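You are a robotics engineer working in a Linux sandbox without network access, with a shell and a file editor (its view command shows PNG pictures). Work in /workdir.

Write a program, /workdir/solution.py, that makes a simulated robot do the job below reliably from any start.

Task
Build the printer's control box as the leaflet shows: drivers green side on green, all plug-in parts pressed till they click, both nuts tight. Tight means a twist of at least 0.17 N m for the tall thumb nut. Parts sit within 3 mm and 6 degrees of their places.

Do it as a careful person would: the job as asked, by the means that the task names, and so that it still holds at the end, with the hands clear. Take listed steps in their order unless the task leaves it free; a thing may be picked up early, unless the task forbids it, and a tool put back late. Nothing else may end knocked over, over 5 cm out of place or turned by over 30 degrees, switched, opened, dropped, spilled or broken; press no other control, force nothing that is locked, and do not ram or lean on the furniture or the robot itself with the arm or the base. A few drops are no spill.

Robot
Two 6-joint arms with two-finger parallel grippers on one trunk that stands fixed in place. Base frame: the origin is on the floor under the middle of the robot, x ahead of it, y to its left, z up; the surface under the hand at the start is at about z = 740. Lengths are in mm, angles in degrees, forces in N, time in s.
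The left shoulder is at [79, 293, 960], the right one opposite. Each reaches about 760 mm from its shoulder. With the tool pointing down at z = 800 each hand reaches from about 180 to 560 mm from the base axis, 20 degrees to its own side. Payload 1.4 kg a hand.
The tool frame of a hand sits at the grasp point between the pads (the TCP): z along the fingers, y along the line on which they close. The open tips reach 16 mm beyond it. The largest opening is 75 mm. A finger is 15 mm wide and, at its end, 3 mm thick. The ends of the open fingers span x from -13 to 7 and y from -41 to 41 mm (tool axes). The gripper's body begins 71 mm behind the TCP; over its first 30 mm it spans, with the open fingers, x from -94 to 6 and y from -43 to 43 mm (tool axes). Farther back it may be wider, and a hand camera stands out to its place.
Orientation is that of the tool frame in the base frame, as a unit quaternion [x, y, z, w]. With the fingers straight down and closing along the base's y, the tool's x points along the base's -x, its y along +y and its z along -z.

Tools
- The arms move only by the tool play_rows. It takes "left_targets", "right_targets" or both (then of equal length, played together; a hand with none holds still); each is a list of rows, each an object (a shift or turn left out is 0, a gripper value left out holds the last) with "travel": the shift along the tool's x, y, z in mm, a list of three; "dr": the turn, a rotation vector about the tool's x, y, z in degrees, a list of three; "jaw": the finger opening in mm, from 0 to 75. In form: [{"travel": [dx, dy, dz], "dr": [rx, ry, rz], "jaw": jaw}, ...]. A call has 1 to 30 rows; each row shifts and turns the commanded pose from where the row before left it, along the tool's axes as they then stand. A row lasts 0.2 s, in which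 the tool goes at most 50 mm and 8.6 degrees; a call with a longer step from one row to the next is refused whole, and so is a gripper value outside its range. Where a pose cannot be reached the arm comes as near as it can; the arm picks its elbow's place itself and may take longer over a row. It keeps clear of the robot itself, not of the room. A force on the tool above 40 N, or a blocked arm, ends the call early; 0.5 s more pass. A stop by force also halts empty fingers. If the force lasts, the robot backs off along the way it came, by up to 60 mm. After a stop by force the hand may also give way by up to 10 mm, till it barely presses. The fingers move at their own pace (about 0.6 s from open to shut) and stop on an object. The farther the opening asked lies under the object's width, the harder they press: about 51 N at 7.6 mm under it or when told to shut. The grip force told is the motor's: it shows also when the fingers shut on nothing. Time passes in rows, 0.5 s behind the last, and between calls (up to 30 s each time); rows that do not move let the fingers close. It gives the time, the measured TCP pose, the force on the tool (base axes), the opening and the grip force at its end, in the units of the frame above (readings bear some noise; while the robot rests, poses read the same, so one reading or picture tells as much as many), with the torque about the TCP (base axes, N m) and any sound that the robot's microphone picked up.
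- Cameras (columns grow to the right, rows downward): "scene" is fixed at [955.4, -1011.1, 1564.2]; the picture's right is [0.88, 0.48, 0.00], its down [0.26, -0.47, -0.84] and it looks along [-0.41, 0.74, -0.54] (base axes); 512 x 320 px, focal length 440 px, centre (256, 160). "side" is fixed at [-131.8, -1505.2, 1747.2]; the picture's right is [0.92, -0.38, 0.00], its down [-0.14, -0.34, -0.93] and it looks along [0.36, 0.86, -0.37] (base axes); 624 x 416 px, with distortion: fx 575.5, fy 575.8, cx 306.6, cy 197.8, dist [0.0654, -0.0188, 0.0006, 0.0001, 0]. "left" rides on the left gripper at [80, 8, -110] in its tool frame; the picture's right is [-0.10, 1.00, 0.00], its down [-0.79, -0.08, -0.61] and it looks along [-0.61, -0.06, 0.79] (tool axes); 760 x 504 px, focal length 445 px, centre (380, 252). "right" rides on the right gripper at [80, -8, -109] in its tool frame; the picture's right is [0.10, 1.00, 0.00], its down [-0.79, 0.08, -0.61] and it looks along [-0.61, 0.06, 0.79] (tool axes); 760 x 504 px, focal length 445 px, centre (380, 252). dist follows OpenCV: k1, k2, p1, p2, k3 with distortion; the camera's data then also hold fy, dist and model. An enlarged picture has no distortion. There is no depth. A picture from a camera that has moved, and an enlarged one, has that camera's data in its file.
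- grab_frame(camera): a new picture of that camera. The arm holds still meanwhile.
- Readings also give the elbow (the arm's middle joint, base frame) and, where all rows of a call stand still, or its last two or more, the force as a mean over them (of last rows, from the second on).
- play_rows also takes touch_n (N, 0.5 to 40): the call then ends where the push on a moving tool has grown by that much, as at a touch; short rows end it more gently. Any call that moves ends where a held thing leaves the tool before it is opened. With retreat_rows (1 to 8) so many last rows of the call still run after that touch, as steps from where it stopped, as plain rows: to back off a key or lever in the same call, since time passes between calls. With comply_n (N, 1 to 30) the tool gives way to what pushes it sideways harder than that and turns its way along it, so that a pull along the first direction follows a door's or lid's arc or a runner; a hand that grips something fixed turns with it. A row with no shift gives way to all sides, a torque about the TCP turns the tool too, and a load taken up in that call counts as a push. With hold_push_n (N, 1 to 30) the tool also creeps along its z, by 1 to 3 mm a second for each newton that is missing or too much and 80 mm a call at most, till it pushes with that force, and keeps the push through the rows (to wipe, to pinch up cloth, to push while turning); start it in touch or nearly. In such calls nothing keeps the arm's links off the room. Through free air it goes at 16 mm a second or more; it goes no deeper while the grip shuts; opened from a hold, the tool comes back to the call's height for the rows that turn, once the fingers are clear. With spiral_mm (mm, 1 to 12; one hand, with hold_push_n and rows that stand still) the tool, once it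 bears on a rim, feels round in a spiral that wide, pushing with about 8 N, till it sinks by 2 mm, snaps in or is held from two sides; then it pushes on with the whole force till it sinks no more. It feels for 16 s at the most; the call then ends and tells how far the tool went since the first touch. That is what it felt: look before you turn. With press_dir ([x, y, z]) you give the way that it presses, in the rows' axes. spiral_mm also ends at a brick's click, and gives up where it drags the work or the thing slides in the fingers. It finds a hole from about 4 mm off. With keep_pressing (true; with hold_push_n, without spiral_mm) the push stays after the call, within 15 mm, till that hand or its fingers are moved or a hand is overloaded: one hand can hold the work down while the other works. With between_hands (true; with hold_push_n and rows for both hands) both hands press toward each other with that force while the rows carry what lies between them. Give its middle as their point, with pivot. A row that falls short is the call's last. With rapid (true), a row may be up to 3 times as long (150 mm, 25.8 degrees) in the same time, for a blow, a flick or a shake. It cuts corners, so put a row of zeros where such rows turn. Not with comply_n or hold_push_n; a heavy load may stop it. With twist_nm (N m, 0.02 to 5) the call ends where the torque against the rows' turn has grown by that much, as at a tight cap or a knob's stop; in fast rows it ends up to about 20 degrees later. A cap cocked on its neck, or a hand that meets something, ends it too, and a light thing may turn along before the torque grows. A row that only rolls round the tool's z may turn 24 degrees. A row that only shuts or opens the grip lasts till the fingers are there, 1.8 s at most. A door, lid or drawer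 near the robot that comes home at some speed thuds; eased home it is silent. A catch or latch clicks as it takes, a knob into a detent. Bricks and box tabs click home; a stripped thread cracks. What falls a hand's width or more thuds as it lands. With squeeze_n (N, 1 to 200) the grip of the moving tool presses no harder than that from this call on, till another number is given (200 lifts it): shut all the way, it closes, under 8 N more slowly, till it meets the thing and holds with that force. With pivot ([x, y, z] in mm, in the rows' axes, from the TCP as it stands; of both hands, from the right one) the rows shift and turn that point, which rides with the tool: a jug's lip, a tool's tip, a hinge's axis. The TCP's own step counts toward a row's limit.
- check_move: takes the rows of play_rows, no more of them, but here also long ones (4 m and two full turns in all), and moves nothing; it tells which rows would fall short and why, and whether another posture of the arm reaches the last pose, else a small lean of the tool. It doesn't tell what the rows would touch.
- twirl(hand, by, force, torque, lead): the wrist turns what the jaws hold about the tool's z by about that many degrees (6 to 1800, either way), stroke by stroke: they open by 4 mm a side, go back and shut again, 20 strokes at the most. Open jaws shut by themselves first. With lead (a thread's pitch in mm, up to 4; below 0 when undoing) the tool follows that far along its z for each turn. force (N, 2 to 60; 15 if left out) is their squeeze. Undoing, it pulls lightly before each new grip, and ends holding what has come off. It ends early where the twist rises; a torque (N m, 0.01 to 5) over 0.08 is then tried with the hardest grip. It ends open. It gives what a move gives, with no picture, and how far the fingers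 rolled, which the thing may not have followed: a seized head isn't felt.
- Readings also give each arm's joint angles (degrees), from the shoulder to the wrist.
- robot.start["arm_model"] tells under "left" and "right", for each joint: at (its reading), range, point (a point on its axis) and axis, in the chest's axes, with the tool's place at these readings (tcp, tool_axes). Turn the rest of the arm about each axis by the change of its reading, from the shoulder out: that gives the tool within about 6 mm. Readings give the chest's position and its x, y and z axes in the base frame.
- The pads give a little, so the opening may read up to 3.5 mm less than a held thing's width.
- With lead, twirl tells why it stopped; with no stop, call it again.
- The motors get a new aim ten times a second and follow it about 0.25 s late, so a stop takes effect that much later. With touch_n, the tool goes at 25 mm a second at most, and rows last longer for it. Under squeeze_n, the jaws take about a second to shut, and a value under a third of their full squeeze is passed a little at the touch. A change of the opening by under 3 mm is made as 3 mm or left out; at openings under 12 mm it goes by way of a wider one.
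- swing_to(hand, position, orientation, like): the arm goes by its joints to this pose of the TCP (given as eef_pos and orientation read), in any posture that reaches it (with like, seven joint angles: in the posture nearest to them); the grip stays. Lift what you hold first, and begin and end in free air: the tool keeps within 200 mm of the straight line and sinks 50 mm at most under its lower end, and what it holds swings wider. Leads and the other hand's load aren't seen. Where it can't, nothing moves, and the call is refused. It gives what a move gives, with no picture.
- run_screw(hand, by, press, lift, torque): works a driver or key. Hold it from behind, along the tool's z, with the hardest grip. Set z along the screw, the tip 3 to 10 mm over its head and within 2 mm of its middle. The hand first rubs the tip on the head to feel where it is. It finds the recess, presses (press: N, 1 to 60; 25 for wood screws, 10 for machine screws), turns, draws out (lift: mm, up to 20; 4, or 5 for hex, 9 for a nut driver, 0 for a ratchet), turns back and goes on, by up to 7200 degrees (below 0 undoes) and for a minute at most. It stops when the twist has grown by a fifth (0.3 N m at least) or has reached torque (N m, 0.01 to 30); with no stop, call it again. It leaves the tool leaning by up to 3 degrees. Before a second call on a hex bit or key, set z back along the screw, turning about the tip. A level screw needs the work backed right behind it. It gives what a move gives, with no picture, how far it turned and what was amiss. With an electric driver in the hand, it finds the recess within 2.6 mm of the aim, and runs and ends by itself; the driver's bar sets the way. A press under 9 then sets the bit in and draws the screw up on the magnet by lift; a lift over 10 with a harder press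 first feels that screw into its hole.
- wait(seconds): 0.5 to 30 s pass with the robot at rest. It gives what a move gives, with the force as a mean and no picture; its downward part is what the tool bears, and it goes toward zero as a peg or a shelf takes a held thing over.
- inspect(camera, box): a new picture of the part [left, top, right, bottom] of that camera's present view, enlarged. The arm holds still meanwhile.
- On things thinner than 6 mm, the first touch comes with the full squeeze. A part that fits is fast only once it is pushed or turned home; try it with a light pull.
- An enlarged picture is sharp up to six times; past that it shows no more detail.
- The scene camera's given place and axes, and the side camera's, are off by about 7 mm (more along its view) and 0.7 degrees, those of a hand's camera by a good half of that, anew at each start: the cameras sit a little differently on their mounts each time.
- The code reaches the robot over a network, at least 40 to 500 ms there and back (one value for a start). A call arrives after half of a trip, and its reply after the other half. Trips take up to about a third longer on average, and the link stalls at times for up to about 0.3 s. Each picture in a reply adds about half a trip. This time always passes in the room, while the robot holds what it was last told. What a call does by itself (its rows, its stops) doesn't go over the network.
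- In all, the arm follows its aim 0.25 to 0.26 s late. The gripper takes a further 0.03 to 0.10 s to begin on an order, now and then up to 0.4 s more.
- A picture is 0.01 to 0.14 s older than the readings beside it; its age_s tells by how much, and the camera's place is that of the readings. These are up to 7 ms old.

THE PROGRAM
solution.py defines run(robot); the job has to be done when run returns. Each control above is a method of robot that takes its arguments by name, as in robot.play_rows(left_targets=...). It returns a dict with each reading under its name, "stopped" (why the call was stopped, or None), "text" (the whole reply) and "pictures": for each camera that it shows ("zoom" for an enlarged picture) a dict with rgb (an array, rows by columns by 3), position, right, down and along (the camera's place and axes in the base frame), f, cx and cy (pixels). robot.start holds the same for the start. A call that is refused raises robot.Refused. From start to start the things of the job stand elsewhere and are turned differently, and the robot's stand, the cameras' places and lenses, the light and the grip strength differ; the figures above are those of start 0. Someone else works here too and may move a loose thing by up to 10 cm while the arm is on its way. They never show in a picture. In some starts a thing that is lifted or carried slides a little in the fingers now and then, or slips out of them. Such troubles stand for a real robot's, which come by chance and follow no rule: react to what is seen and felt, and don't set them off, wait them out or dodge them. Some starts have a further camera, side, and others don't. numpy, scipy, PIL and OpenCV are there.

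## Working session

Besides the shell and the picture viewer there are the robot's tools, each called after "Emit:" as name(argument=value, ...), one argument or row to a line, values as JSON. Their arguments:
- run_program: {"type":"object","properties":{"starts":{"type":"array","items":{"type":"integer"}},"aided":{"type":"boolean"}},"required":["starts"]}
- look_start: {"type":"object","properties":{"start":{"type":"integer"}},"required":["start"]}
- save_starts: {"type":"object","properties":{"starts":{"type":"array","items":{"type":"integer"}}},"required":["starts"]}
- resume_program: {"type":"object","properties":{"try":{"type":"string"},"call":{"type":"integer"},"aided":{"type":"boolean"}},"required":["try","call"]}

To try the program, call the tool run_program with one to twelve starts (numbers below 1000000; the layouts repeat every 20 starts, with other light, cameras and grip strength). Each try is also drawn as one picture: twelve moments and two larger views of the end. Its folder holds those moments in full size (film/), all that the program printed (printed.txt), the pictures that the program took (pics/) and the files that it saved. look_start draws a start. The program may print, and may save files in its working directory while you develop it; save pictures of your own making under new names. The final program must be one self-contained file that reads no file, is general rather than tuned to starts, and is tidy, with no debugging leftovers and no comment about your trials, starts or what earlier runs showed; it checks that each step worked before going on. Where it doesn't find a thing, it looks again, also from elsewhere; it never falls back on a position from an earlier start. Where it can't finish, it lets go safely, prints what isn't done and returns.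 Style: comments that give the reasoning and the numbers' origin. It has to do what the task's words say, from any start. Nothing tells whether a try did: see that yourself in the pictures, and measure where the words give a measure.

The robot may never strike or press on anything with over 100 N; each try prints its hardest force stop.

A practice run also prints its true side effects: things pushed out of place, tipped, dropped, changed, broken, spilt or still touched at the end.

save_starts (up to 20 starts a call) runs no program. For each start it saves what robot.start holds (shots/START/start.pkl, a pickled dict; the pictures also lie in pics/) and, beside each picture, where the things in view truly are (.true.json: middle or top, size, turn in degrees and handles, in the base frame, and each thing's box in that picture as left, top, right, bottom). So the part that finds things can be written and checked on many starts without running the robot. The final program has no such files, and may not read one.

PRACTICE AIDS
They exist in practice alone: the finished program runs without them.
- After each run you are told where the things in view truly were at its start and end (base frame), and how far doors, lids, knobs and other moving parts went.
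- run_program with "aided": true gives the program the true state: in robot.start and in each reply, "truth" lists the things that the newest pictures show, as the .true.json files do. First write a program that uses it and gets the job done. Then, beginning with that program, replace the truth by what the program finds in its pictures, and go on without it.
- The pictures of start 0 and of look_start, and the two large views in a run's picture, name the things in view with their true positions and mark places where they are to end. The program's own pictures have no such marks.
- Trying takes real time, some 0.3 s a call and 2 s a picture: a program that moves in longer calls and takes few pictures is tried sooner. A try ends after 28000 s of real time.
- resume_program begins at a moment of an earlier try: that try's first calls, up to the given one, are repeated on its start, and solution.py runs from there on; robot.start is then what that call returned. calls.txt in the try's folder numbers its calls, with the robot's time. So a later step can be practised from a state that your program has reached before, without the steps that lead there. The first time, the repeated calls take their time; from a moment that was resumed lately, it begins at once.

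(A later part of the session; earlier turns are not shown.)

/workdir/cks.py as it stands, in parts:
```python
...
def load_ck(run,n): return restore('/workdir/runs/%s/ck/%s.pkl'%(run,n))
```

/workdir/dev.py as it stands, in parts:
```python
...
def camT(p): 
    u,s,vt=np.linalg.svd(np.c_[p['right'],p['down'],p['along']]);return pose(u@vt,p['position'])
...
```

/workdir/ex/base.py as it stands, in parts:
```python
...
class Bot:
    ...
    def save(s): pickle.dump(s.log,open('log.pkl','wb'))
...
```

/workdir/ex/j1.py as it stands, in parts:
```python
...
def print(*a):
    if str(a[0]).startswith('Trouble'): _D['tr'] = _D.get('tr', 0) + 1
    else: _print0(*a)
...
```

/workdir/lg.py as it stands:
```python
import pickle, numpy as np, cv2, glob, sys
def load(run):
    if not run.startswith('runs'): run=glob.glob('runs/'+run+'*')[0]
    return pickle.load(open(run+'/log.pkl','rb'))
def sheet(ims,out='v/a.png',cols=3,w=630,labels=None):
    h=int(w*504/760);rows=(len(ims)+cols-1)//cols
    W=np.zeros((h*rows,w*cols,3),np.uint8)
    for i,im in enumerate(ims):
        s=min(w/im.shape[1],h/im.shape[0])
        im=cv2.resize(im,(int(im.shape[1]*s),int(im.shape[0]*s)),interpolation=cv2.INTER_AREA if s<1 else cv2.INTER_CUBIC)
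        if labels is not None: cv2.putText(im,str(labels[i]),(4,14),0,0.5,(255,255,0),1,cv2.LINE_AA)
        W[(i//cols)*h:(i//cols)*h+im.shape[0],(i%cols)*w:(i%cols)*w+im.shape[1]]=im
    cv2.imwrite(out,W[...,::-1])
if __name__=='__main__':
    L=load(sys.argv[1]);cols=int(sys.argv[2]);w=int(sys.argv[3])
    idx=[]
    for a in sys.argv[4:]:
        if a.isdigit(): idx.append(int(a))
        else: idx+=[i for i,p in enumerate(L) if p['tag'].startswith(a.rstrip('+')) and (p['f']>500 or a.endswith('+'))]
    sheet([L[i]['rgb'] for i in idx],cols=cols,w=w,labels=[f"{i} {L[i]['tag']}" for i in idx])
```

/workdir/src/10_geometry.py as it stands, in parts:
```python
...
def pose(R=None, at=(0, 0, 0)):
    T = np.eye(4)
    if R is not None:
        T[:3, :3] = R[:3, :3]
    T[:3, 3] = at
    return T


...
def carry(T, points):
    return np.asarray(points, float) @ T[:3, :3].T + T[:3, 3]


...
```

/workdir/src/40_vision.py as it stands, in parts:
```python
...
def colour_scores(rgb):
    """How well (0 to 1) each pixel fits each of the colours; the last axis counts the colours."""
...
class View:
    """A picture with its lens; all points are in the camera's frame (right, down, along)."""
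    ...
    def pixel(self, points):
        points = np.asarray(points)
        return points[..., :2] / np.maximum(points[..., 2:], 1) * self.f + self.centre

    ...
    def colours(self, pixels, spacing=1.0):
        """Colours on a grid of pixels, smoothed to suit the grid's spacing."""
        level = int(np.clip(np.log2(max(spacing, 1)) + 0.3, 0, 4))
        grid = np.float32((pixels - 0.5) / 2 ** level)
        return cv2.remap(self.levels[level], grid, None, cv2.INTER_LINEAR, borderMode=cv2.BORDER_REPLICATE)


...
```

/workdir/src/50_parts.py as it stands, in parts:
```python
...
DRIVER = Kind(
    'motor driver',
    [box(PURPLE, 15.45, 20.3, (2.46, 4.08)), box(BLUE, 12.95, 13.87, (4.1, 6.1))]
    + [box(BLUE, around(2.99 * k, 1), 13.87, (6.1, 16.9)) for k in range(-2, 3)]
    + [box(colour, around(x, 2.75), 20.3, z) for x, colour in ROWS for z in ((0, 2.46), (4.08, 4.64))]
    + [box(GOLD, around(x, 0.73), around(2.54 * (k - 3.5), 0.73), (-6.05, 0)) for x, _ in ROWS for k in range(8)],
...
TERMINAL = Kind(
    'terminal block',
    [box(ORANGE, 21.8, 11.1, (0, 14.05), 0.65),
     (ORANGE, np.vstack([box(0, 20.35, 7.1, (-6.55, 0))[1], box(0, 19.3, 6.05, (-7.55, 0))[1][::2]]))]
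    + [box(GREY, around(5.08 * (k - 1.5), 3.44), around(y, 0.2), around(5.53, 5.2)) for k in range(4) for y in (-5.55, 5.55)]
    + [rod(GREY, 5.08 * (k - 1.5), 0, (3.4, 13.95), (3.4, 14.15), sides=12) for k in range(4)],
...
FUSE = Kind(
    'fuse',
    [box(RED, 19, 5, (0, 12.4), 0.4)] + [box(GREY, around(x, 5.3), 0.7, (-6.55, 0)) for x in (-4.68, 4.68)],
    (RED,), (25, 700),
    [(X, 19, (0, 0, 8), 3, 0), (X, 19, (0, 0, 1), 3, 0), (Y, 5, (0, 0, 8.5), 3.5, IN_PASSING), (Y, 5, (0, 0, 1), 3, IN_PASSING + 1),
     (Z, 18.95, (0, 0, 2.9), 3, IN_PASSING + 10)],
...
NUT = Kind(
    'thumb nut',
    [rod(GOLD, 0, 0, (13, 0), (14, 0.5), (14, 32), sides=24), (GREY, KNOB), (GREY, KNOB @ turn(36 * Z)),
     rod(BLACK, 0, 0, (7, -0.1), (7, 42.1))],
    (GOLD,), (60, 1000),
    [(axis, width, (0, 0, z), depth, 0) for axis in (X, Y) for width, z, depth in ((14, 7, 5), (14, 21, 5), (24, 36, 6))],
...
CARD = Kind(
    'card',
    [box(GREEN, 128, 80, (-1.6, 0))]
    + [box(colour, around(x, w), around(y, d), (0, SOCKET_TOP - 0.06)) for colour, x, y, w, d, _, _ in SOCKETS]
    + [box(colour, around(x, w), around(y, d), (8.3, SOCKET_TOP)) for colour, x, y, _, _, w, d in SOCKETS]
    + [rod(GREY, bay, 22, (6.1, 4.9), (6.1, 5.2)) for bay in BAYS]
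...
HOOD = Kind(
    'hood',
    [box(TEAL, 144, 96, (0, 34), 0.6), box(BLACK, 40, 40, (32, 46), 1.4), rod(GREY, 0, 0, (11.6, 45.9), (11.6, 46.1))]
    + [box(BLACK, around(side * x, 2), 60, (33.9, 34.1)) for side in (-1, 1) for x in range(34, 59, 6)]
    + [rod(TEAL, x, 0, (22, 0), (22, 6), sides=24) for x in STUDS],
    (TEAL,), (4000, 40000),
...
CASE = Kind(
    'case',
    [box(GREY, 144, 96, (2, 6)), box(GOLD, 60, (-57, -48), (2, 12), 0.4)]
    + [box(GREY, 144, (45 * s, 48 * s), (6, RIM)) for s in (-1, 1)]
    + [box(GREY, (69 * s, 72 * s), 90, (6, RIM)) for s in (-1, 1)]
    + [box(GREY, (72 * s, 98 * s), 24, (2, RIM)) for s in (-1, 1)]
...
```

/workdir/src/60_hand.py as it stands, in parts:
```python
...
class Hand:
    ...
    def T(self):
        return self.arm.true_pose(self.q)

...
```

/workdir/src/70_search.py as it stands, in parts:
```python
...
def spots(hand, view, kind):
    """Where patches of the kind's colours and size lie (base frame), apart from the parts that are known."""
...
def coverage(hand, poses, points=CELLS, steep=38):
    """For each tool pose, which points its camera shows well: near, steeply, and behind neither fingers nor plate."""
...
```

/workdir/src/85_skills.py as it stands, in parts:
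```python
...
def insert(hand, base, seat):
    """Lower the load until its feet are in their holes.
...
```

```bash
cd /workdir && cat src/40_vision.py; cat /tmp/b.py; cat off.py
```

```text
# ---------------------------------------------------------------------------
# Pictures and the fitting of shapes to them
# ---------------------------------------------------------------------------

# Hue, its tolerance and the least saturation of the parts' colours, as the hand cameras show them.
HUES = {BLUE: (218, 20, 0.50), PURPLE: (272, 26, 0.24), GREEN: (138, 30, 0.30), TEAL: (178, 18, 0.3),
        ORANGE: (22, 11, 0.55), RED: (5, 19, 0.3), GOLD: (44, 13, 0.38), OLIVE: (100, 42, 0.3)}
# Black and grey tell less than a bright colour does, since shadows and the table look like them.
TELLING = np.float32([1] * BLACK + [0.3, 0.3, 0, 0, 0])
# Card, hood and case have a larger radius than this, the other parts a smaller one.
LARGE = 50
# A true fit mostly scores more than SURE. Light alone moves a score by less than CLEARLY.
SURE, CLEARLY = 1.15, 0.3


def ramp(value, low, high):
    return np.clip((value - low) / (high - low), 0, 1)


def colour_scores(rgb):
    """How well (0 to 1) each pixel fits each of the colours; the last axis counts the colours."""
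    flat = np.float32(rgb).reshape(-1, 1, 3)
    hue, _, value = cv2.cvtColor(flat / 255, cv2.COLOR_RGB2HSV).reshape(-1, 3).T
    value = value * 255
    # The constant keeps the grain of dark pixels from passing for colour.
    strength = (value - flat.reshape(-1, 3).min(1)) / (value + 8)
    scores = np.ones((len(hue), COLOURS), np.float32)
    for colour, (middle, width, least) in HUES.items():
        off = np.abs((hue - middle + 180) % 360 - 180)
        scores[:, colour] = ramp(off, 1.3 * width, 0.7 * width) * ramp(strength, 0.65 * least, 1.1 * least)
    scores[:, GREY] = ramp(strength, 0.42, 0.22)
    scores[:, BLACK] = np.maximum(scores[:, GREY], ramp(value, 40, 20)) * ramp(value, 150, 70)
    # The card's board and the hood's top may mirror the lamp, which bleaches them.
    scores[:, GLARE] = ramp(value, 130, 180) * ramp(strength, 0.4, 0.3) * (1 - scores[:, GREEN:TEAL + 1].max(1))
    return scores.reshape(*np.shape(rgb)[:-1], COLOURS)


def white_of(rgb):
    """A camera's colour cast, from the nearly grey pixels (table, boards, walls) of one of its pictures."""
    pixels = np.float32(rgb[::4, ::4]).reshape(-1, 3)
    pixels = pixels[(pixels.min(1) > 0.7 * pixels.max(1)) & (pixels.max(1) > 50) & (pixels.max(1) < 245)]
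    return np.median(pixels / pixels.mean(1, keepdims=True), axis=0) if len(pixels) else np.ones(3)


class View:
    """A picture with its lens; all points are in the camera's frame (right, down, along)."""

    def __init__(self, picture, white):
        self.picture, self.f, self.centre = picture, picture['f'], np.array([picture['cx'], picture['cy']])
        rgb = np.float32(picture['rgb']) / np.float32(white)
        # An enlarged picture may lie all in shade; brighten it.
        gain = np.clip(170 / np.percentile(rgb[::8, ::8].max(2), 85), 1, 2.2)
        self.levels = [cv2.GaussianBlur(rgb * np.float32(gain), (0, 0), 0.7)]
        for _ in range(4):
            self.levels.append(cv2.pyrDown(self.levels[-1]))
        self.size = np.array(picture['rgb'].shape[1::-1])

    def pixel(self, points):
        points = np.asarray(points)
        return points[..., :2] / np.maximum(points[..., 2:], 1) * self.f + self.centre

    def ray(self, pixels):
        flat = (np.asarray(pixels, float) - self.centre) / self.f
        return np.concatenate([flat, np.ones_like(flat[..., :1])], -1)

    def holds(self, pixels, margin=3):
        return ((pixels > margin) & (pixels < self.size - margin)).all(-1)

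    def colours(self, pixels, spacing=1.0):
        """Colours on a grid of pixels, smoothed to suit the grid's spacing."""
        level = int(np.clip(np.log2(max(spacing, 1)) + 0.3, 0, 4))
        grid = np.float32((pixels - 0.5) / 2 ** level)
        return cv2.remap(self.levels[level], grid, None, cv2.INTER_LINEAR, borderMode=cv2.BORDER_REPLICATE)


def hidden(points, blockers):
    """Which points (camera frame) lie behind one of the blockers, a list of (shape, pose)."""
    behind = np.zeros(len(points), bool)
    for shape, T in blockers:
        back = inv(T)
        behind |= shape.cast(back[:3, 3], points @ back[:3, :3].T)[0] < 1
    return behind


class Outline:
    """The edges of a shape that one view should show, and the search for them in it."""

    REACH = 10

    def __init__(self, shape, T, view, blockers, most=900):
        ids, one, other, brighter = shape.edges(inv(T)[:3, 3], max(1 / view.f, 1 / 1200))
        points = carry(T, shape.points[ids])
        keep = np.flatnonzero(view.holds(view.pixel(points)) & (points[:, 2] > 20))
        keep = keep[::len(keep) // most + 1]
        keep = keep[~hidden(points[keep], blockers)]
        self.view, self.one, self.other, self.brighter = view, one[keep], other[keep], brighter[keep]
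        ids, self.tints = ids[keep], shape.tints
        self.points, self.tangents, self.weights = shape.points[ids], shape.tangents[ids], shape.weights[ids]

    def search(self, T, spread):
        """Each point's offset to its best edge (pixels), that edge's worth, and d(offset)/d(point)."""
        view, k = self.view, self.REACH
        points = carry(T, self.points)
        across = np.cross(points, self.tangents @ T[:3, :3].T)
        across /= norm(across[:, :2], axis=1, keepdims=True) + 1e-9
        spacing = max(1.0, spread / 3.5)
        steps = np.arange(-k - 2, k + 3) * spacing
        rgb = view.colours(view.pixel(points)[:, None] + across[:, None, :2] * steps[:, None], spacing)
        # Square roots even out the contrast of lit and shaded places.
        root = np.sqrt(rgb + 4)
        change = root[:, 3:-1] - root[:, 1:-3]
        contrast = norm(change, axis=2)
        scores, rows = colour_scores(rgb), np.arange(len(points))
        worth = contrast / (contrast + 0.8) * np.where(change.sum(2) * self.brighter[:, None] < 0, 0.15, 1)
        for own, across_it, part in ((self.one, self.other, slice(0, -4)), (self.other, self.one, slice(4, None))):
            fits = np.minimum(np.einsum('nkc,nc->nk', scores[:, part], self.tints[own]), 1)
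            # The background may be anything but the bright colour that borders on it.
            stands_out = (own == UNKNOWN) & (across_it < BLACK)
            fits[stands_out] = 1 - scores[rows, part, across_it][stands_out]
            worth *= 0.15 + 0.85 * fits
        crest = np.zeros(contrast.shape, bool)
        crest[:, 1:-1] = (contrast[:, 1:-1] >= contrast[:, :-2]) & (contrast[:, 1:-1] > contrast[:, 2:])
        worth *= crest
        best = (worth * np.exp(-0.5 * (steps[2:-2] / spread) ** 2)).argmax(1).clip(1, 2 * k - 1)
        a, b, c = (contrast[rows, best + i] for i in (-1, 0, 1))
        offset = (best - k + np.clip((c - a) / (4 * b - 2 * a - 2 * c + 1e-6), -0.5, 0.5)) * spacing
        return offset, worth[rows, best] * self.weights, across * view.f / points[:, 2:]


class Fit:
    """A fitted pose. quality is the mean worth of the shape's edges there, count their number,
    agreement the share of its area that has the right colour."""

    def __init__(self, T, quality, count):
        self.T, self.quality, self.count, self.agreement = T, quality, count, 0

    @property
    def score(self):
        return self.quality + self.agreement


def fit(shape, T, views, spread, blockers=(), doubt=(10, 10), rounds=3):
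    """Slide a shape's edges onto the pictures' edges, starting from pose T in the camera's frame.

    spread is how far (mm) the edges are looked for at first; it halves down to a pixel or two.
    doubt (mm, degrees; one number each, or three each in the shape's axes) ties the pose to T
    where the pictures say little.
    """
    start = T
    stiffness = 1 / np.r_[np.ones(3) * doubt[0], np.radians(np.ones(3) * doubt[1])] ** 2
    finest = 1.5 * norm(carry(T, shape.middle)) / max(view.f for view in views)
    stages = np.geomspace(max(spread, finest), finest, 2 + int(np.log2(max(spread / finest, 1))))
    seen_at = None
    for reach in stages:
        if seen_at is None or max(gap(T, seen_at)) > 2:
            outlines = [o for o in (Outline(shape, T, view, blockers) for view in views) if len(o.points)]
            seen_at = T
        if not outlines:
            return Fit(start, 0, 0)
        for _ in range(rounds):
            rows, offsets, weights, scales = [], [], [], []
            for outline in outlines:
                distance = max(np.median(carry(T, outline.points)[:, 2]), 20)
                pixels = max(reach * outline.view.f / distance, 1.5)
                offset, worth, slope = outline.search(T, pixels)
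                slope = slope @ T[:3, :3]
                rows.append(np.c_[slope, np.cross(outline.points - shape.middle, slope)])
                offsets.append(offset)
                weights.append(worth)
                scales.append(np.full(len(offset), pixels))
            J, offset, worth, scale = (np.concatenate(a) for a in (rows, offsets, weights, scales))
            away = np.r_[carry(inv(T) @ start, shape.middle) - shape.middle, np.radians(turn_of(inv(T) @ start))]
            step = np.zeros(6)
            for _ in range(3):
                # Neighbouring points err alike, so about five of them count as one.
                w = 0.2 * worth / scale ** 2 / (1 + (2 * (offset - J @ step) / scale) ** 2)
                step = np.linalg.solve((J.T * w) @ J + np.diag(stiffness), (J.T * w) @ offset + stiffness * away)
            T = T @ shift(shape.middle + step[:3]) @ spin(np.degrees(step[3:])) @ shift(-shape.middle)
    total = sum(outline.weights.sum() for outline in outlines)
    return Fit(T, (worth * np.exp(-0.5 * (offset / scale) ** 2)).sum() / total, total)


def overlay(shape, T, view, blockers=(), reach=0, cells=64):
    """Lay the shape's colours over the picture and slide them, by up to reach (mm), to where they agree best.

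    Returns the pose there, and the share of the area that agrees, less colour that spills over.
    """
    pixels, middle = view.pixel(carry(T, shape.corners)), carry(T, shape.middle)
    margin = 0.15 * np.ptp(pixels, axis=0).max()
    low, high = np.maximum(pixels.min(0) - margin, 1), np.minimum(pixels.max(0) + margin, view.size - 1)
    if (high - low).min() < 16 or middle[2] < 20:
        return T, 0.0
    cell = np.sqrt(np.prod(high - low)) / cells
    n = int(reach * view.f / middle[2] / cell)
    grid = np.stack(np.meshgrid(*(a + cell * np.arange(-n, (b - a) // cell + 1 + n) for a, b in zip(low, high))), -1)
    scores = colour_scores(view.colours(grid, cell / 2))
    inner = grid[n:grid.shape[0] - n, n:grid.shape[1] - n]
    rays = view.ray(inner).reshape(-1, 3)
    depth, face = shape.cast(inv(T)[:3, 3], rays @ T[:3, :3])
    free = ~hidden(rays * np.minimum(depth, middle[2])[:, None], blockers)
    paint = np.eye(COLOURS, dtype=np.float32)[shape.colours[face]] * free[:, None] * TELLING
    total = max(paint.sum(), 1)
    paint = paint @ shape.tints
    paint[free & (face < 0), max(sorted({*shape.colours} & {*range(BLACK)}), key=paint.sum(0).item)] = -0.5
    paint = paint.reshape(*inner.shape[:2], COLOURS)
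    match = sum(cv2.matchTemplate(scores[..., c], paint[..., c], cv2.TM_CCORR)
                for c in np.flatnonzero(shape.tints[shape.colours].any(0))) / total
    slides = np.stack(np.meshgrid(*[np.arange(-n, n + 1)] * 2), -1).reshape(-1, 2)
    best = (match.ravel() - 0.03 * norm(slides, axis=1) / max(n, 1)).argmax()
    return shift([*slides[best] * cell * middle[2] / view.f, 0]) @ T, max(match.ravel()[best], 0)


def best_fit(shape, starts, views, blockers=(), doubt=(15, 15), spread=None):
    """The best of the fits from several starting poses, by edges and colours together."""
    fits = [fit(shape, T, views, spread or max(1.5, 0.04 * shape.radius), blockers, doubt) for T in starts]
    for found in fits:
        found.agreement = overlay(shape, found.T, views[0], blockers)[1]
    return max(fits, key=lambda found: found.score, default=Fit(np.eye(4), 0, 0))


def retilt(shape, found, views, blockers, lead):
    """A small part looks much alike tilted one way or the other, so try tilts all round the line of sight.
    Another tilt is taken if its score has this lead."""
    middle = carry(found.T, shape.middle)
    axes = [align(Z, middle) @ turn(degrees * Z) @ X for degrees in range(0, 360, 60)]
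    starts = [shift(middle) @ spin(degrees * axis) @ shift(-middle) @ found.T for degrees in (18, 36) for axis in axes]
    other = best_fit(shape, starts, views, blockers)
    return other if other.score > found.score + lead else found


def sweep(shape, T, view, blockers, reach, count=4):
    """A large shape has many edges side by side, and a fit may catch on the wrong ones. So try every shift up
    to reach (mm), at some distances and turns; return the poses with the most edges on the picture's."""
    outline = Outline(shape, T, view, blockers, 400)
    if not len(outline.points):
        return []
    middle = carry(T, outline.points.mean(0))
    cell = 0.7 * view.f / middle[2]
    n = int(reach / 0.7) + 1
    grid = np.stack(np.meshgrid(*(np.arange(size // cell) * cell for size in view.size)), -1)
    root = np.sqrt(view.colours(grid, cell) + 4)
    dx, dy = (cv2.Sobel(root, -1, *order) / 4 for order in ((1, 0), (0, 1)))
    maps = []
    for a in np.arange(8) * np.pi / 8:
        contrast = norm(np.cos(a) * dx + np.sin(a) * dy, axis=2)
        line = np.zeros((3, 3), np.uint8)
        line[1 + round(np.sin(a)), 1 + round(np.cos(a))] = line[1 - round(np.sin(a)), 1 - round(np.cos(a))] = 1
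        worth = contrast / (contrast + 0.8) * (contrast >= cv2.dilate(contrast, line))
        maps.append(np.pad(cv2.GaussianBlur(worth, (0, 0), 1), n))
    windows = np.lib.stride_tricks.sliding_window_view(np.array(maps), (2 * n + 1,) * 2, (1, 2))
    across = np.cross(carry(T, outline.points), outline.tangents @ T[:3, :3].T)
    ways = np.int32(np.round(np.arctan2(across[:, 1], across[:, 0]) * 8 / np.pi)) % 8
    found, steps = [], int(reach / 2.6)
    for farther, yaw in itertools.product(np.arange(-steps, steps + 1) * 1.5, np.arange(-2.4, 2.5, 0.6)):
        P = shift(middle + farther * unit(middle)) @ spin(yaw * T[:3, 2]) @ shift(-middle) @ T
        u, v = np.clip(np.int32(np.round(view.pixel(carry(P, outline.points)) / cell)), 0, np.array(grid.shape[1::-1]) - 1).T
        score = np.tensordot(outline.weights, windows[ways, v, u], 1)
        for peak in np.flatnonzero((score == cv2.dilate(score, np.ones((5, 5)))) & (score > 0.9 * score.max())):
            row, column = divmod(peak, 2 * n + 1)
            found.append((score[row, column], shift([0.7 * (column - n), 0.7 * (row - n), 0]) @ P))
    best = []
    for _, P in sorted(found, key=lambda item: -item[0]):
        if len(best) < count and all(max(gap(P, other)) > 2.5 for other in best):
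            best.append(P)
    return best


def track(shape, T, views, blockers, reach, doubt):
    """Find a shape that is within reach (mm) of pose T and turned about as there; if that fits poorly, look wider."""
    if shape.radius < LARGE:
        slid = overlay(shape, T, views[0], blockers, reach)[0]
        found = best_fit(shape, [slid] if gap(slid, T)[0] < 0.7 else [slid, T], views, blockers, doubt)
        loose = np.min(doubt[1]) >= 8
        return retilt(shape, found, views, blockers, 0.05 if loose else CLEARLY) if loose or found.score < SURE else found
    starts = sweep(shape, T, views[0], blockers, reach) + [fit(shape, T, views, 4, blockers, doubt).T]
    found = best_fit(shape, starts, views, blockers, doubt, spread=1.2)
    if found.quality > 0.42:
        return found
    starts = [P for yaw in (-5, 0, 5) for P in sweep(shape, T @ spin(yaw * Z), views[0], blockers, 14, 2)]
    other = best_fit(shape, starts, views, blockers, doubt, spread=1.2)
    return other if other.quality > found.quality + CLEARLY / 2 else found


def sphere(n):
    """n directions spread evenly (a Fibonacci spiral)."""
    i = np.arange(n)
    z = 1 - (2 * i + 1) / n
    a = i * np.pi * (3 - np.sqrt(5))
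    return np.c_[np.sqrt(1 - z * z) * np.cos(a), np.sqrt(1 - z * z) * np.sin(a), z]


class Templates:
    """Coarse colour maps of a shape from 240 sides (13 degrees apart), to find it in any attitude."""

    CELLS, SLIDE = 28, 7
    SIDES = [align(d, Z) for d in sphere(240)]

    def __init__(self, shape, rolls=24):
        self.shape, self.rolls, self.maps = shape, np.arange(rolls) * 360 / rolls, {}
        self.cell = 2 * shape.radius / self.CELLS
        self.colours = sorted(set(shape.colours) - {GREY, UNKNOWN})

    def side(self, i):
        if i not in self.maps:
            far, R = 12 * self.shape.radius, self.SIDES[i]
            ticks = (np.arange(2 * self.CELLS) + 0.5 - self.CELLS) * self.cell / 2
            rays = np.stack(np.broadcast_arrays(ticks, ticks[:, None], far), -1).reshape(-1, 3)
            colour = self.shape.colours[self.shape.cast(self.shape.middle - far * R[2], rays @ R)[1]]
            fine = (colour == np.array(self.colours)[:, None]) * TELLING[self.colours, None]
            self.maps[i] = np.float32(fine.reshape(-1, self.CELLS, 2, self.CELLS, 2).mean((2, 4)).ravel())
        return self.maps[i]

    def guesses(self, view, place, allowed=None, count=8):
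        """The most likely poses near place (camera frame), as (score, pose), best first.

        allowed tells from a stack of rotations which of them can be.
        """
        ticks = (np.arange(self.CELLS + 2 * self.SLIDE) + 0.5 - self.CELLS / 2 - self.SLIDE) * self.cell
        flat = np.stack(np.broadcast_arrays(ticks, ticks[:, None], 0), -1)
        found = []
        for roll in self.rolls:
            axes = align(Z, place) @ turn(Z * roll)
            turns = axes @ np.array(self.SIDES)
            sides = np.flatnonzero(allowed(turns)) if allowed else np.arange(len(turns))
            if not len(sides):
                continue
            pixels = view.pixel(place + flat @ axes.T)
            scores = colour_scores(view.colours(pixels, self.cell * view.f / norm(place)))[..., self.colours]
            scores = (scores - 0.4) * view.holds(pixels, 0)[..., None]
            windows = np.lib.stride_tricks.sliding_window_view(scores, (self.CELLS,) * 2, (0, 1))
            match = windows.reshape((2 * self.SLIDE + 1) ** 2, -1) @ np.array([self.side(i) for i in sides]).T
            for k in np.argsort(-match.max(0))[:12]:
                row, column = divmod(match[:, k].argmax(), 2 * self.SLIDE + 1)
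                middle = place + axes @ [column - self.SLIDE, row - self.SLIDE, 0] * self.cell
                found.append((match[:, k].max(), pose(turns[sides[k]], middle) @ shift(-self.shape.middle)))
        best = []
        for score, T in sorted(found, key=lambda item: -item[0]):
            if len(best) < count and all(gap(T, other)[1] > 24 for _, other in best):
                best.append((score, T))
        return best
import sys; sys.path.insert(0,'/workdir')
from cks import *
import json
ims=[]
for s in (0,11,13,14):
    run='024_start%d'%s
    lines=open('/workdir/runs/%s/log.txt'%run).readlines()
    n=[int(l.split()[0]) for l in lines if 'surveyed' in l][0];n0=[int(l.split()[0]) for l in lines if 'calibrate' in l][0]
    j=load_ck(run,n);b=j.bench;b.roughness=np.ones(len(CELLS))
    calls={int(l.split()[0]):l for l in open('/workdir/runs/%s/calls.txt'%run) if l.split()[0].isdigit()}
    st=pickle.load(open('/workdir/shots/%d/start.pkl'%s,'rb'))
    fs=[f for f in sorted(glob.glob('/workdir/runs/%s/pics/???_*t.json'%run)) if '/000_' not in f][12:20]
    top=np.zeros((600,300,3),np.uint8)
    for f in fs:
        p=json.load(open(f));p['rgb']=cv2.imread(f[:-5]+'.png')[...,::-1].copy();h=b.hands['right' in f.split('/')[-1]]
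        m0=inv(pose(Rotation.from_quat(st[h.name+'_orientation']).as_matrix(),st[h.name+'_eef_pos']))@camT(st['pictures'][h.name])
        R=camT(p)@inv(m0);b.readings[h.name+'_eef_pos']=R[:3,3];b.readings[h.name+'_orientation']=Rotation.from_matrix(R[:3,:3]).as_quat()
        v=View(p,h.white);t=time.time();note_roughness(h,v,coverage(h,h.T[None])[0]);dt=time.time()-t
        G=np.stack(np.meshgrid(np.arange(115,715,2.),np.arange(-515,685,2.),744),-1)[:,:,0]
        c=coverage(h,h.T[None],G.reshape(-1,3))[0].reshape(600,300)
        top[c]=np.uint8(v.colours(v.pixel(carry(inv(h.eye),G)),2).clip(0,255))[c]
    for c,r in zip(CELLS,b.roughness):
        if r<1: cv2.circle(top,(int((c[0]-115)/2),int((c[1]+515)/2)),2,(0,255,0) if r<.1 else (255,255,0) if r<.2 else (255,0,0),-1)
    ims.append(top);print(dt,np.percentile(b.roughness[b.roughness<1],[5,25,50,75]))
save(np.hstack(ims))
"""Offline access to the fits that a run made."""
from dev import *
import json
KINDS = {k.name: k for k in (DRIVER, TERMINAL, FUSE, NUT, CARD, HOOD, CASE)}
def shape_of(n): return KINDS[n].shape if isinstance(n,str) else STAND if n[1]>100 else fingers(n[1])
def records(run):
    run=glob.glob('/workdir/runs/'+run)[0];out=[]
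    with open(run+'/fits.pkl','rb') as f:
        while True:
            try: fn,r=pickle.load(f)
            except EOFError: break
            r.update(fn=fn,run=run,n=r['views'][0]['n']);out.append(r)
    return out
_idx={}
def picture(run,m):
    if run not in _idx:
        _idx[run]=[(json.load(open(f)),f[:-5]+'.png') for f in sorted(glob.glob(run+'/pics/*.json'),key=lambda f:int(f.split('/')[-1].split('_')[0])) if 'true' not in f and '/000_' not in f]
    j,f=min((_idx[run][i] for i in (m['k'],m['k']+1,m['k']+2) if i<len(_idx[run])),key=lambda e:round(abs(e[0]['f']-m['f'])+abs(e[0]['cx']-m['cx'])+abs(e[0]['cy']-m['cy'])))
    m['eye']=camT(j)
    return dict(rgb=cv2.imread(f)[...,::-1].copy(),f=m['f'],cx=m['cx'],cy=m['cy'])
def views(r):
    vs=[]
    for m in r['views']:
        p=picture(r['run'],m);v=View(p,m['white']);v.rgb=p['rgb'];vs.append(v)
    return vs
def blockers(r): return [(shape_of(n),P) for n,P in r['blockers']]
def redo(r):
    vs=views(r);k=KINDS[r['shape']]
    if r['fn']=='track': F=track(k.shape,r['T'],vs,blockers(r),r['reach'],r['doubt'])
    elif r['fn']=='recognise': F=recognise(k,vs[0],r['place'],r['up'],blockers(r))
    else: F=recognise_case(vs[0],r['back'],blockers(r))
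    return F,vs
def show(r,F,vs,bl=None):
    im=np.uint8(np.clip(vs[0].levels[0],0,255));o=Outline(KINDS[r['shape']].shape,F.T,vs[0],blockers(r),3000)
    for u in vs[0].pixel(carry(F.T,o.points)): cv2.circle(im,(int((u[0]-.5)*16),int((u[1]-.5)*16)),18,(255,0,255),-1,cv2.LINE_AA,4)
    cv2.putText(im,'%d q%.2f a%.2f'%(r['n'],F.quality,F.agreement),(5,24),0,.8,(255,255,0),2,cv2.LINE_AA);return im
```

```bash
cd /workdir && cat cks.py && cat dev.py | head -60 && ls runs | tail -20 && cat ex/j1.py && cat mk.sh
```

```text
from dev import *
exec(open('/workdir/devtail.py').read().replace("open('log.txt', 'w')","open('/tmp/log.txt','w')").replace("'fits.pkl'","'/tmp/fits.pkl'").replace("'fits","'/tmp/fits"))
_D['robot']=None;_D['k']=0
def load_ck(run,n): return restore('/workdir/runs/%s/ck/%s.pkl'%(run,n))
import pickle, glob, time, sys, os
for _f in sorted(glob.glob('/workdir/src/[1-9]*.py')): exec(compile(open(_f).read(),_f,'exec'))
from lg import load, sheet
np.set_printoptions(precision=2,suppress=True,linewidth=170)
def camT(p): 
    u,s,vt=np.linalg.svd(np.c_[p['right'],p['down'],p['along']]);return pose(u@vt,p['position'])
def draw(p,items,im=None,col=(255,0,255),k=1):
    im=p['rgb'].copy() if im is None else im
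    if k!=1 and im.shape[0]==p['rgb'].shape[0]: im=cv2.resize(im,None,fx=k,fy=k,interpolation=cv2.INTER_CUBIC)
    v=View(p,(1,1,1))
    for shape,T in items:
        o=Outline(shape,T,v,(),most=5000)
        for u in v.pixel(carry(T,o.points)): cv2.circle(im,(int((u[0]*k-.5)*16),int((u[1]*k-.5)*16)),14,col,-1,cv2.LINE_AA,4)
    return im
def pnp(p,obj,pix):
    K=np.array([[p['f'],0,p['cx']],[0,p['f'],p['cy']],[0,0,1]])
    ok,r,t=cv2.solvePnP(np.float64(obj),np.float64(pix),K,None,flags=cv2.SOLVEPNP_SQPNP)
    r,t=cv2.solvePnPRefineLM(np.float64(obj),np.float64(pix),K,None,r,t)
    return pose(cv2.Rodrigues(r)[0],t.ravel())
def rectify(p,T,z,xr,yr,s):
    xs=np.arange(xr[0],xr[1],1/s)+.5/s;ys=np.arange(yr[1],yr[0],-1/s)-.5/s
    G=np.stack([*np.meshgrid(xs,ys),np.full((len(ys),len(xs)),z)],-1)
    v=View(p,(1,1,1));uv=v.pixel(carry(T,G))
    return cv2.remap(p['rgb'],np.float32(uv-.5),None,cv2.INTER_CUBIC)
def grid(im,xr,yr,s,step=10):
    im=im.copy()
    for x in range(int(np.ceil(xr[0]/step)*step),int(xr[1])+1,step):
        u=int((x-xr[0])*s);cv2.line(im,(u,0),(u,8),(255,255,0));cv2.putText(im,str(x),(u+2,18),0,.35,(255,255,0))
        for y in range(int(np.ceil(yr[0]/step)*step),int(yr[1])+1,step): cv2.circle(im,(u,int((yr[1]-y)*s)),1,(255,255,0),-1)
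    for y in range(int(np.ceil(yr[0]/step)*step),int(yr[1])+1,step): cv2.putText(im,str(y),(2,int((yr[1]-y)*s)+4),0,.35,(255,255,0))
    return im
def save(im,f='v/a.png'): cv2.imwrite(f,im[...,::-1])
def L(*a): pass
022_start8
023_start1
024_start0
024_start1
024_start10
024_start11
024_start12
024_start13
024_start14
024_start15
024_start2
024_start4
024_start7
024_start9
025_start0
025_start13
026_start1
026_start10
026_start15
026_start16
class Late(BaseException): pass
class TooLate(BaseException): pass
REAL, PER = 9500, 900
_call1 = Bench.call
def _call2(self, control, **a):
    if _tm.time() - _D['t0'] > REAL and not _D.get('over'): _D['over'] = True; raise TooLate
    if self.readings['time_s'] > _D.get('limit', 1e9): _D['limit'] = 1e9; raise Late
    return _call1(self, control, **a)
Bench.call = _call2
_att = Job.attempt
def _att2(self, step, *a):
    _D['limit'] = self.bench.readings['time_s'] + PER
    try: return _att(self, step, *a)
    except (Late, Exception) as e:
        L('SKIP', repr(e), _tb.format_exc() if not isinstance(e, (Late, Trouble)) else ''); _print0('SKIP', self.done, repr(e)[:80])
        if step.__name__ != 'install' or not a[0].small: raise TooLate
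        _D['limit'] = 1e9; self.clear_hands(); b = self.bench
        for p in b.built: p.lost = False
        b.parts = [p for p in b.parts if not p.lost]
    finally: _D['limit'] = 1e9
Job.attempt = _att2
def print(*a):
    if str(a[0]).startswith('Trouble'): _D['tr'] = _D.get('tr', 0) + 1
    else: _print0(*a)
_run0 = run
def run(robot):
    _D['robot'] = robot
    try: _run0(robot)
    except TooLate: _print0('cut')
    except Exception as e: L('CRASH', _tb.format_exc()); _print0('CRASH', repr(e)[:100])
    _print0('troubles', _D.get('tr', 0), 'real', round(_tm.time() - _D['t0']), 'cpu', round(_tm.process_time()))
#!/bin/bash
# mk.sh [experiment]: builds solution.py from src (+ harness + experiment)
cd /workdir
if [ -z "$1" ]; then cat src/*.py | grep -v '#D$' > solution.py; else cat src/*.py devtail.py "$@" > solution.py; fi
python -m pyflakes solution.py 2>/dev/null | head; python -c "import ast;ast.parse(open('solution.py').read())"
```

```bash
cd /workdir && cat > /tmp/sp.py <<'EOF'
import sys; sys.path.insert(0,'/workdir')
from cks import *
import json
def photos(run):
    s=int(run.split('start')[1])
    lines=open('/workdir/runs/%s/log.txt'%run).readlines()
    n=[int(l.split()[0]) for l in lines if 'staged' in l or 'surveyed' in l]
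    j=load_ck(run,n[0]);b=j.bench
    st=pickle.load(open('/workdir/shots/%d/start.pkl'%s,'rb'))
    calls=[l for l in open('/workdir/runs/%s/calls.txt'%run) if l.split()[0].isdigit() and int(l.split()[0])<=n[0] and 'grab_frame' in l]
    fs=[f for f in sorted(glob.glob('/workdir/runs/%s/pics/*_*t.json'%run),key=lambda f:int(f.split('/')[-1].split('_')[0])) if '/000_' not in f][13:len(calls)]
    for f in fs:
        p=json.load(open(f));p['rgb']=cv2.imread(f[:-5]+'.png')[...,::-1].copy();h=b.hands['right' in f.split('/')[-1]]
        m0=inv(pose(Rotation.from_quat(st[h.name+'_orientation']).as_matrix(),st[h.name+'_eef_pos']))@camT(st['pictures'][h.name])
        R=camT(p)@inv(m0);b.readings[h.name+'_eef_pos']=R[:3,3];b.readings[h.name+'_orientation']=Rotation.from_matrix(R[:3,:3]).as_quat()
        yield b,h,View(p,h.white),f
if __name__=='__main__':
  out=[]
  for run in sorted(os.listdir('/workdir/runs')):
    if run[:3] not in('024','026'): continue
    parts=None
    for b,h,v,f in photos(run):
        if parts is None: parts=b.parts
        scores=colour_scores(v.levels[0])
        for kind in (DRIVER,TERMINAL,FUSE,NUT,CASE,HOOD,CARD):
            b.parts=[p for p in parts if p.kind is not kind]
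            for place in spots(h,v,kind):
                d=min([norm((p.middle-place)[:2]) for p in parts if p.kind is kind],default=999)
                r=(kind.shape.radius if kind is not CASE else 35)+8
                a=np.radians(np.arange(0,360,10));ring=place+np.c_[np.cos(a),np.sin(a),0*a][None]*np.array([r,r+8,r+16])[:,None,None]
                sc=colour_scores(v.colours(v.pixel(carry(inv(h.eye),ring)),2))
                out.append((run,f,kind.name,place,d,sc.mean((0,1)),bool(coverage(h,h.T[None],place[None]).all())))
    print(run,len(out),flush=True)
  pickle.dump(out,open('/tmp/sp.pkl','wb'))
EOF
export OMP_NUM_THREADS=1; time python /tmp/sp.py; grep -n "COLOURS" src/30_shape.py | head
```

```text
024_start0 165
024_start1 317
024_start10 413
024_start11 451
024_start12 538
024_start13 646
024_start14 770
024_start15 860
024_start2 895
024_start4 950
024_start7 1419
024_start9 1466
026_start1 1716
026_start10 1777
026_start15 1880
026_start16 2073
7:COLOURS = 12
8:BLUE, PURPLE, GREEN, TEAL, ORANGE, RED, GOLD, BLACK, GREY, UNKNOWN, GLARE, OLIVE = range(COLOURS)
39:        self.solids, self.upright, self.tints = solids, upright, np.eye(COLOURS, dtype=np.float32)
real	5m10.429s
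user	5m13.488s
sys	0m1.378s
```

```bash
cd /workdir && cat > /tmp/sp2.py <<'EOF'
import pickle,numpy as np
np.set_printoptions(precision=2,suppress=True,linewidth=170)
BLUE, PURPLE, GREEN, TEAL, ORANGE, RED, GOLD, BLACK, GREY, UNKNOWN, GLARE, OLIVE = range(12)
o=pickle.load(open('/tmp/sp.pkl','rb'))
for k in sorted({e[2] for e in o}):
    lim={'case':65,'hood':60,'card':60}.get(k,25)
    t=[e for e in o if e[2]==k and e[4]<lim];f=[e for e in o if e[2]==k and e[4]>=lim]
    print(k,len(t),len(f))
    for nm,fn in (('warm',lambda s:s[[ORANGE,RED,GOLD]].max()),('grey',lambda s:s[GREY]),('ggt',lambda s:s[[GREY,GREEN,TEAL]].sum())):
        print('  ',nm,'true',np.percentile([fn(e[5]) for e in t],[0,2,10,50,90,98,100]),'false',np.percentile([fn(e[5]) for e in f],[0,5,10,25,50,75,90,100]) if f else '')
EOF
python /tmp/sp2.py
```

```text
card 76 3
   warm true [0.   0.   0.   0.   0.01 0.02 0.03] false [0.   0.   0.   0.   0.   0.05 0.08 0.09]
   grey true [0.84 0.85 0.94 0.99 1.   1.   1.  ] false [0.82 0.83 0.84 0.88 0.95 0.98 0.99 1.  ]
   ggt true [0.95 0.96 0.98 1.   1.01 1.01 1.02] false [0.93 0.93 0.94 0.96 1.   1.01 1.01 1.01]
case 52 74
   warm true [0.   0.   0.   0.   0.04 0.05 0.06] false [0.   0.   0.   0.   0.13 0.33 0.4  0.48]
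   grey true [0.93 0.95 0.96 1.   1.   1.   1.  ] false [0.36 0.42 0.47 0.54 0.62 1.   1.   1.  ]
   ggt true [0.93 0.95 0.96 1.   1.   1.   1.  ] false [0.36 0.42 0.47 0.57 0.64 1.   1.   1.1 ]
fuse 71 786
   warm true [0.   0.   0.   0.   0.   0.02 0.1 ] false [0.   0.   0.   0.03 0.08 0.16 0.28 0.95]
   grey true [0.9  0.94 0.98 1.   1.   1.   1.  ] false [0.03 0.38 0.45 0.58 0.73 0.88 0.96 1.  ]
   ggt true [0.9  0.95 0.98 1.   1.   1.   1.  ] false [0.03 0.42 0.47 0.62 0.76 0.93 1.07 1.23]
hood 61 8
   warm true [0.   0.   0.   0.   0.07 0.08 0.09] false [0.   0.   0.   0.   0.   0.   0.   0.01]
   grey true [0.62 0.64 0.8  0.94 1.   1.   1.  ] false [0.84 0.85 0.85 0.89 0.99 1.   1.   1.  ]
   ggt true [0.88 0.89 0.9  1.   1.02 1.03 1.08] false [0.99 0.99 1.   1.   1.   1.01 1.01 1.02]
motor driver 279 9
   warm true [0.   0.   0.   0.   0.03 0.06 0.09] false [0.   0.   0.   0.   0.04 0.07 0.09 0.09]
   grey true [0.8  0.9  0.94 1.   1.   1.   1.  ] false [0.9  0.9  0.9  0.93 0.95 1.   1.   1.  ]
   ggt true [0.8  0.9  0.95 1.   1.   1.   1.  ] false [0.9  0.9  0.9  0.93 0.95 1.   1.   1.  ]
terminal block 50 175
   warm true [0.   0.   0.   0.   0.06 0.07 0.08] false [0.   0.03 0.04 0.11 0.18 0.26 0.5  0.57]
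   grey true [0.54 0.86 0.94 1.   1.   1.   1.  ] false [0.19 0.31 0.36 0.46 0.57 0.65 0.84 1.  ]
   ggt true [0.87 0.9  0.94 1.   1.   1.01 1.04] false [0.19 0.31 0.36 0.46 0.57 0.65 0.84 1.  ]
thumb nut 114 315
   warm true [0.   0.   0.   0.   0.   0.04 0.07] false [0.   0.   0.   0.   0.   0.03 0.32 0.65]
   grey true [0.93 0.95 1.   1.   1.   1.   1.  ] false [0.24 0.44 0.49 0.67 0.75 0.89 0.96 1.  ]
   ggt true [0.93 0.96 1.   1.   1.   1.   1.  ] false [0.24 0.44 0.49 0.95 1.04 1.08 1.11 1.15]
```

```bash
cd /workdir && cat > /tmp/sp3.py <<'EOF'
import pickle,numpy as np,cv2,collections
np.set_printoptions(precision=2,suppress=True,linewidth=170)
BLUE, PURPLE, GREEN, TEAL, ORANGE, RED, GOLD, BLACK, GREY, UNKNOWN, GLARE, OLIVE = range(12)
o=pickle.load(open('/tmp/sp.pkl','rb'))
f=[e for e in o if e[4]>={'case':65,'hood':60,'card':60}.get(e[2],25) and e[5][[GREY,GREEN,TEAL]].sum()>.8]
c=collections.Counter((e[1],e[2]) for e in f)
print(len(f),sum(e[6] for e in f))
for k,n in c.most_common(14): print(k[0][14:],k[1],n,np.mean([e[3] for e in f if (e[1],e[2])==k],0),sum(e[6] for e in f if (e[1],e[2])==k))
seen=[];
for k,n in c.most_common(60):
    key=(k[0].split('/')[3],k[1])
    if key not in [s[0] for s in seen]: seen.append((key,k[0]))
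print([s[0] for s in seen[:4]])
ims=[cv2.resize(cv2.imread(s[1]),(570,378)) for s in seen[:4]]
cv2.imwrite('/workdir/v/a.png',np.vstack([np.hstack(ims[:2]),np.hstack(ims[2:])]))
EOF
python /tmp/sp3.py
```

```text
656 334
024_start1/pics/123_right.json fuse 7 [ 219.36 -292.02  750.43] 4
026_start16/pics/191_left.json fuse 7 [405.73   1.52 750.43] 4
024_start0/pics/085_left.json thumb nut 6 [306.77 -11.72 753.88] 3
024_start0/pics/111_right.json fuse 6 [ 241.95 -353.72  750.43] 3
024_start13/pics/109_right.json thumb nut 6 [570.38 109.46 753.88] 4
026_start1/pics/102_right.json fuse 6 [382.62 126.94 750.43] 2
024_start0/pics/109_right.json fuse 5 [ 267.96 -256.33  750.43] 4
024_start12/pics/087_left.json fuse 5 [494.44 -21.4  750.43] 3
024_start13/pics/094_right.json thumb nut 5 [545.35  93.12 753.88] 4
024_start14/pics/077_left.json fuse 5 [160.   324.09 750.43] 5
024_start9/pics/070_left.json fuse 5 [417.82 186.54 750.43] 2
026_start15/pics/121_left.json fuse 5 [ 352.16 -416.29  750.43] 0
024_start0/pics/105_left.json thumb nut 4 [529.3  146.35 753.88] 1
024_start10/pics/120_right.json fuse 4 [ 298.86 -308.13  750.43] 3
[('024_start1', 'fuse'), ('026_start16', 'fuse'), ('024_start0', 'thumb nut'), ('024_start0', 'fuse')]Traceback (most recent call last):
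  File "/tmp/sp3.py", line 14, in <module>
    ims=[cv2.resize(cv2.imread(s[1]),(570,378)) for s in seen[:4]]
         ~~~~~~~~~~^^^^^^^^^^^^^^^^^^^^^^^^^^^^
cv2.error: OpenCV(4.12.0) /io/opencv/modules/imgproc/src/resize.cpp:4208: error: (-215:Assertion failed) !ssize.empty() in function 'resize'
```

View /workdir/v/a.png

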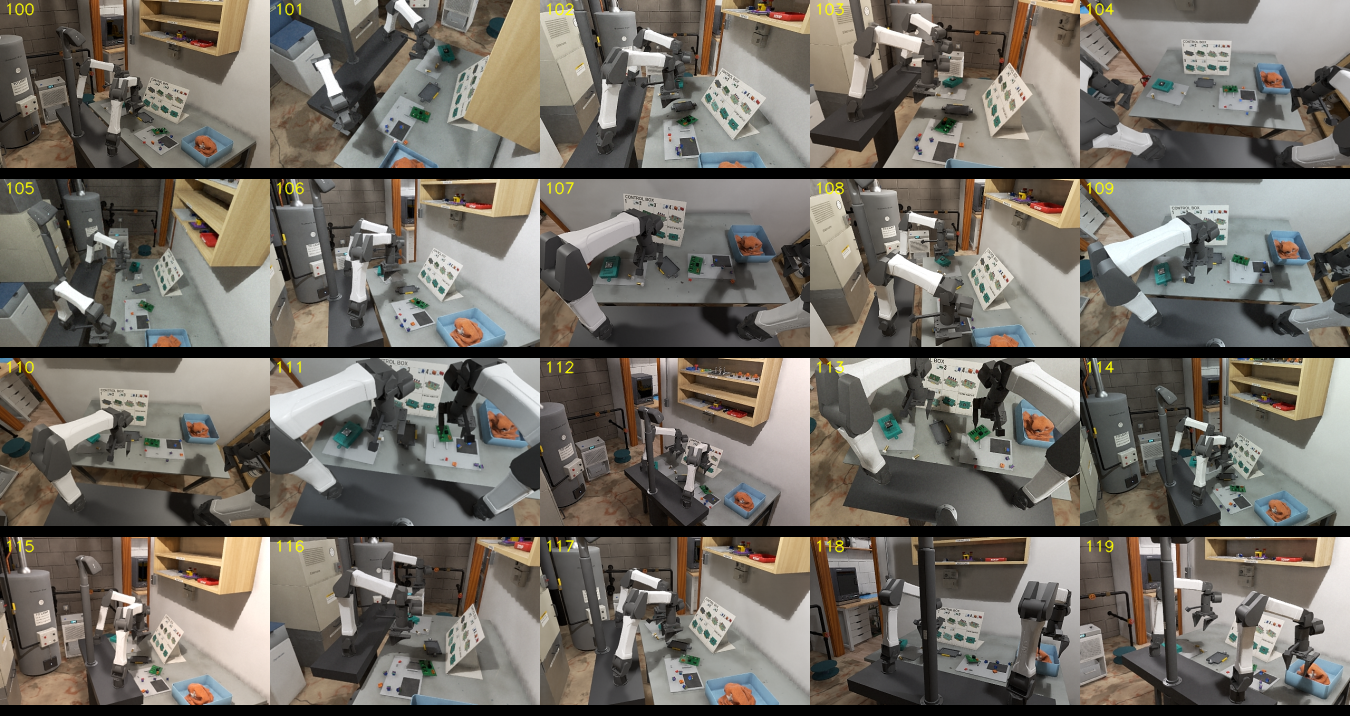

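```bash
cd /workdir && cat > /tmp/sp4.py <<'EOF'
import sys; sys.path.insert(0,'/tmp')
from sp import *
want=[('024_start1','123_right',FUSE),('026_start16','191_left',FUSE),('024_start0','085_left',NUT),('024_start0','111_right',FUSE),('024_start12','087_left',FUSE),('024_start14','077_left',FUSE)]
ims=[]
for run,nm,kind in want:
    parts=None
    for b,h,v,f in photos(run):
        if nm not in f: continue
        b.parts=[p for p in b.parts if p.kind is not kind]
        im=np.uint8(v.levels[0].clip(0,255)).copy()
        for p in spots(h,v,kind): cv2.circle(im,tuple(int(a) for a in v.pixel(carry(inv(h.eye),p))),16,(255,0,255),1)
        ims.append(cv2.resize(im,(570,378),interpolation=cv2.INTER_AREA));break
save(np.vstack([np.hstack(ims[:3]),np.hstack(ims[3:])]))
EOF
export OMP_NUM_THREADS=1; python /tmp/sp4.py
```

```text
(no output)
```

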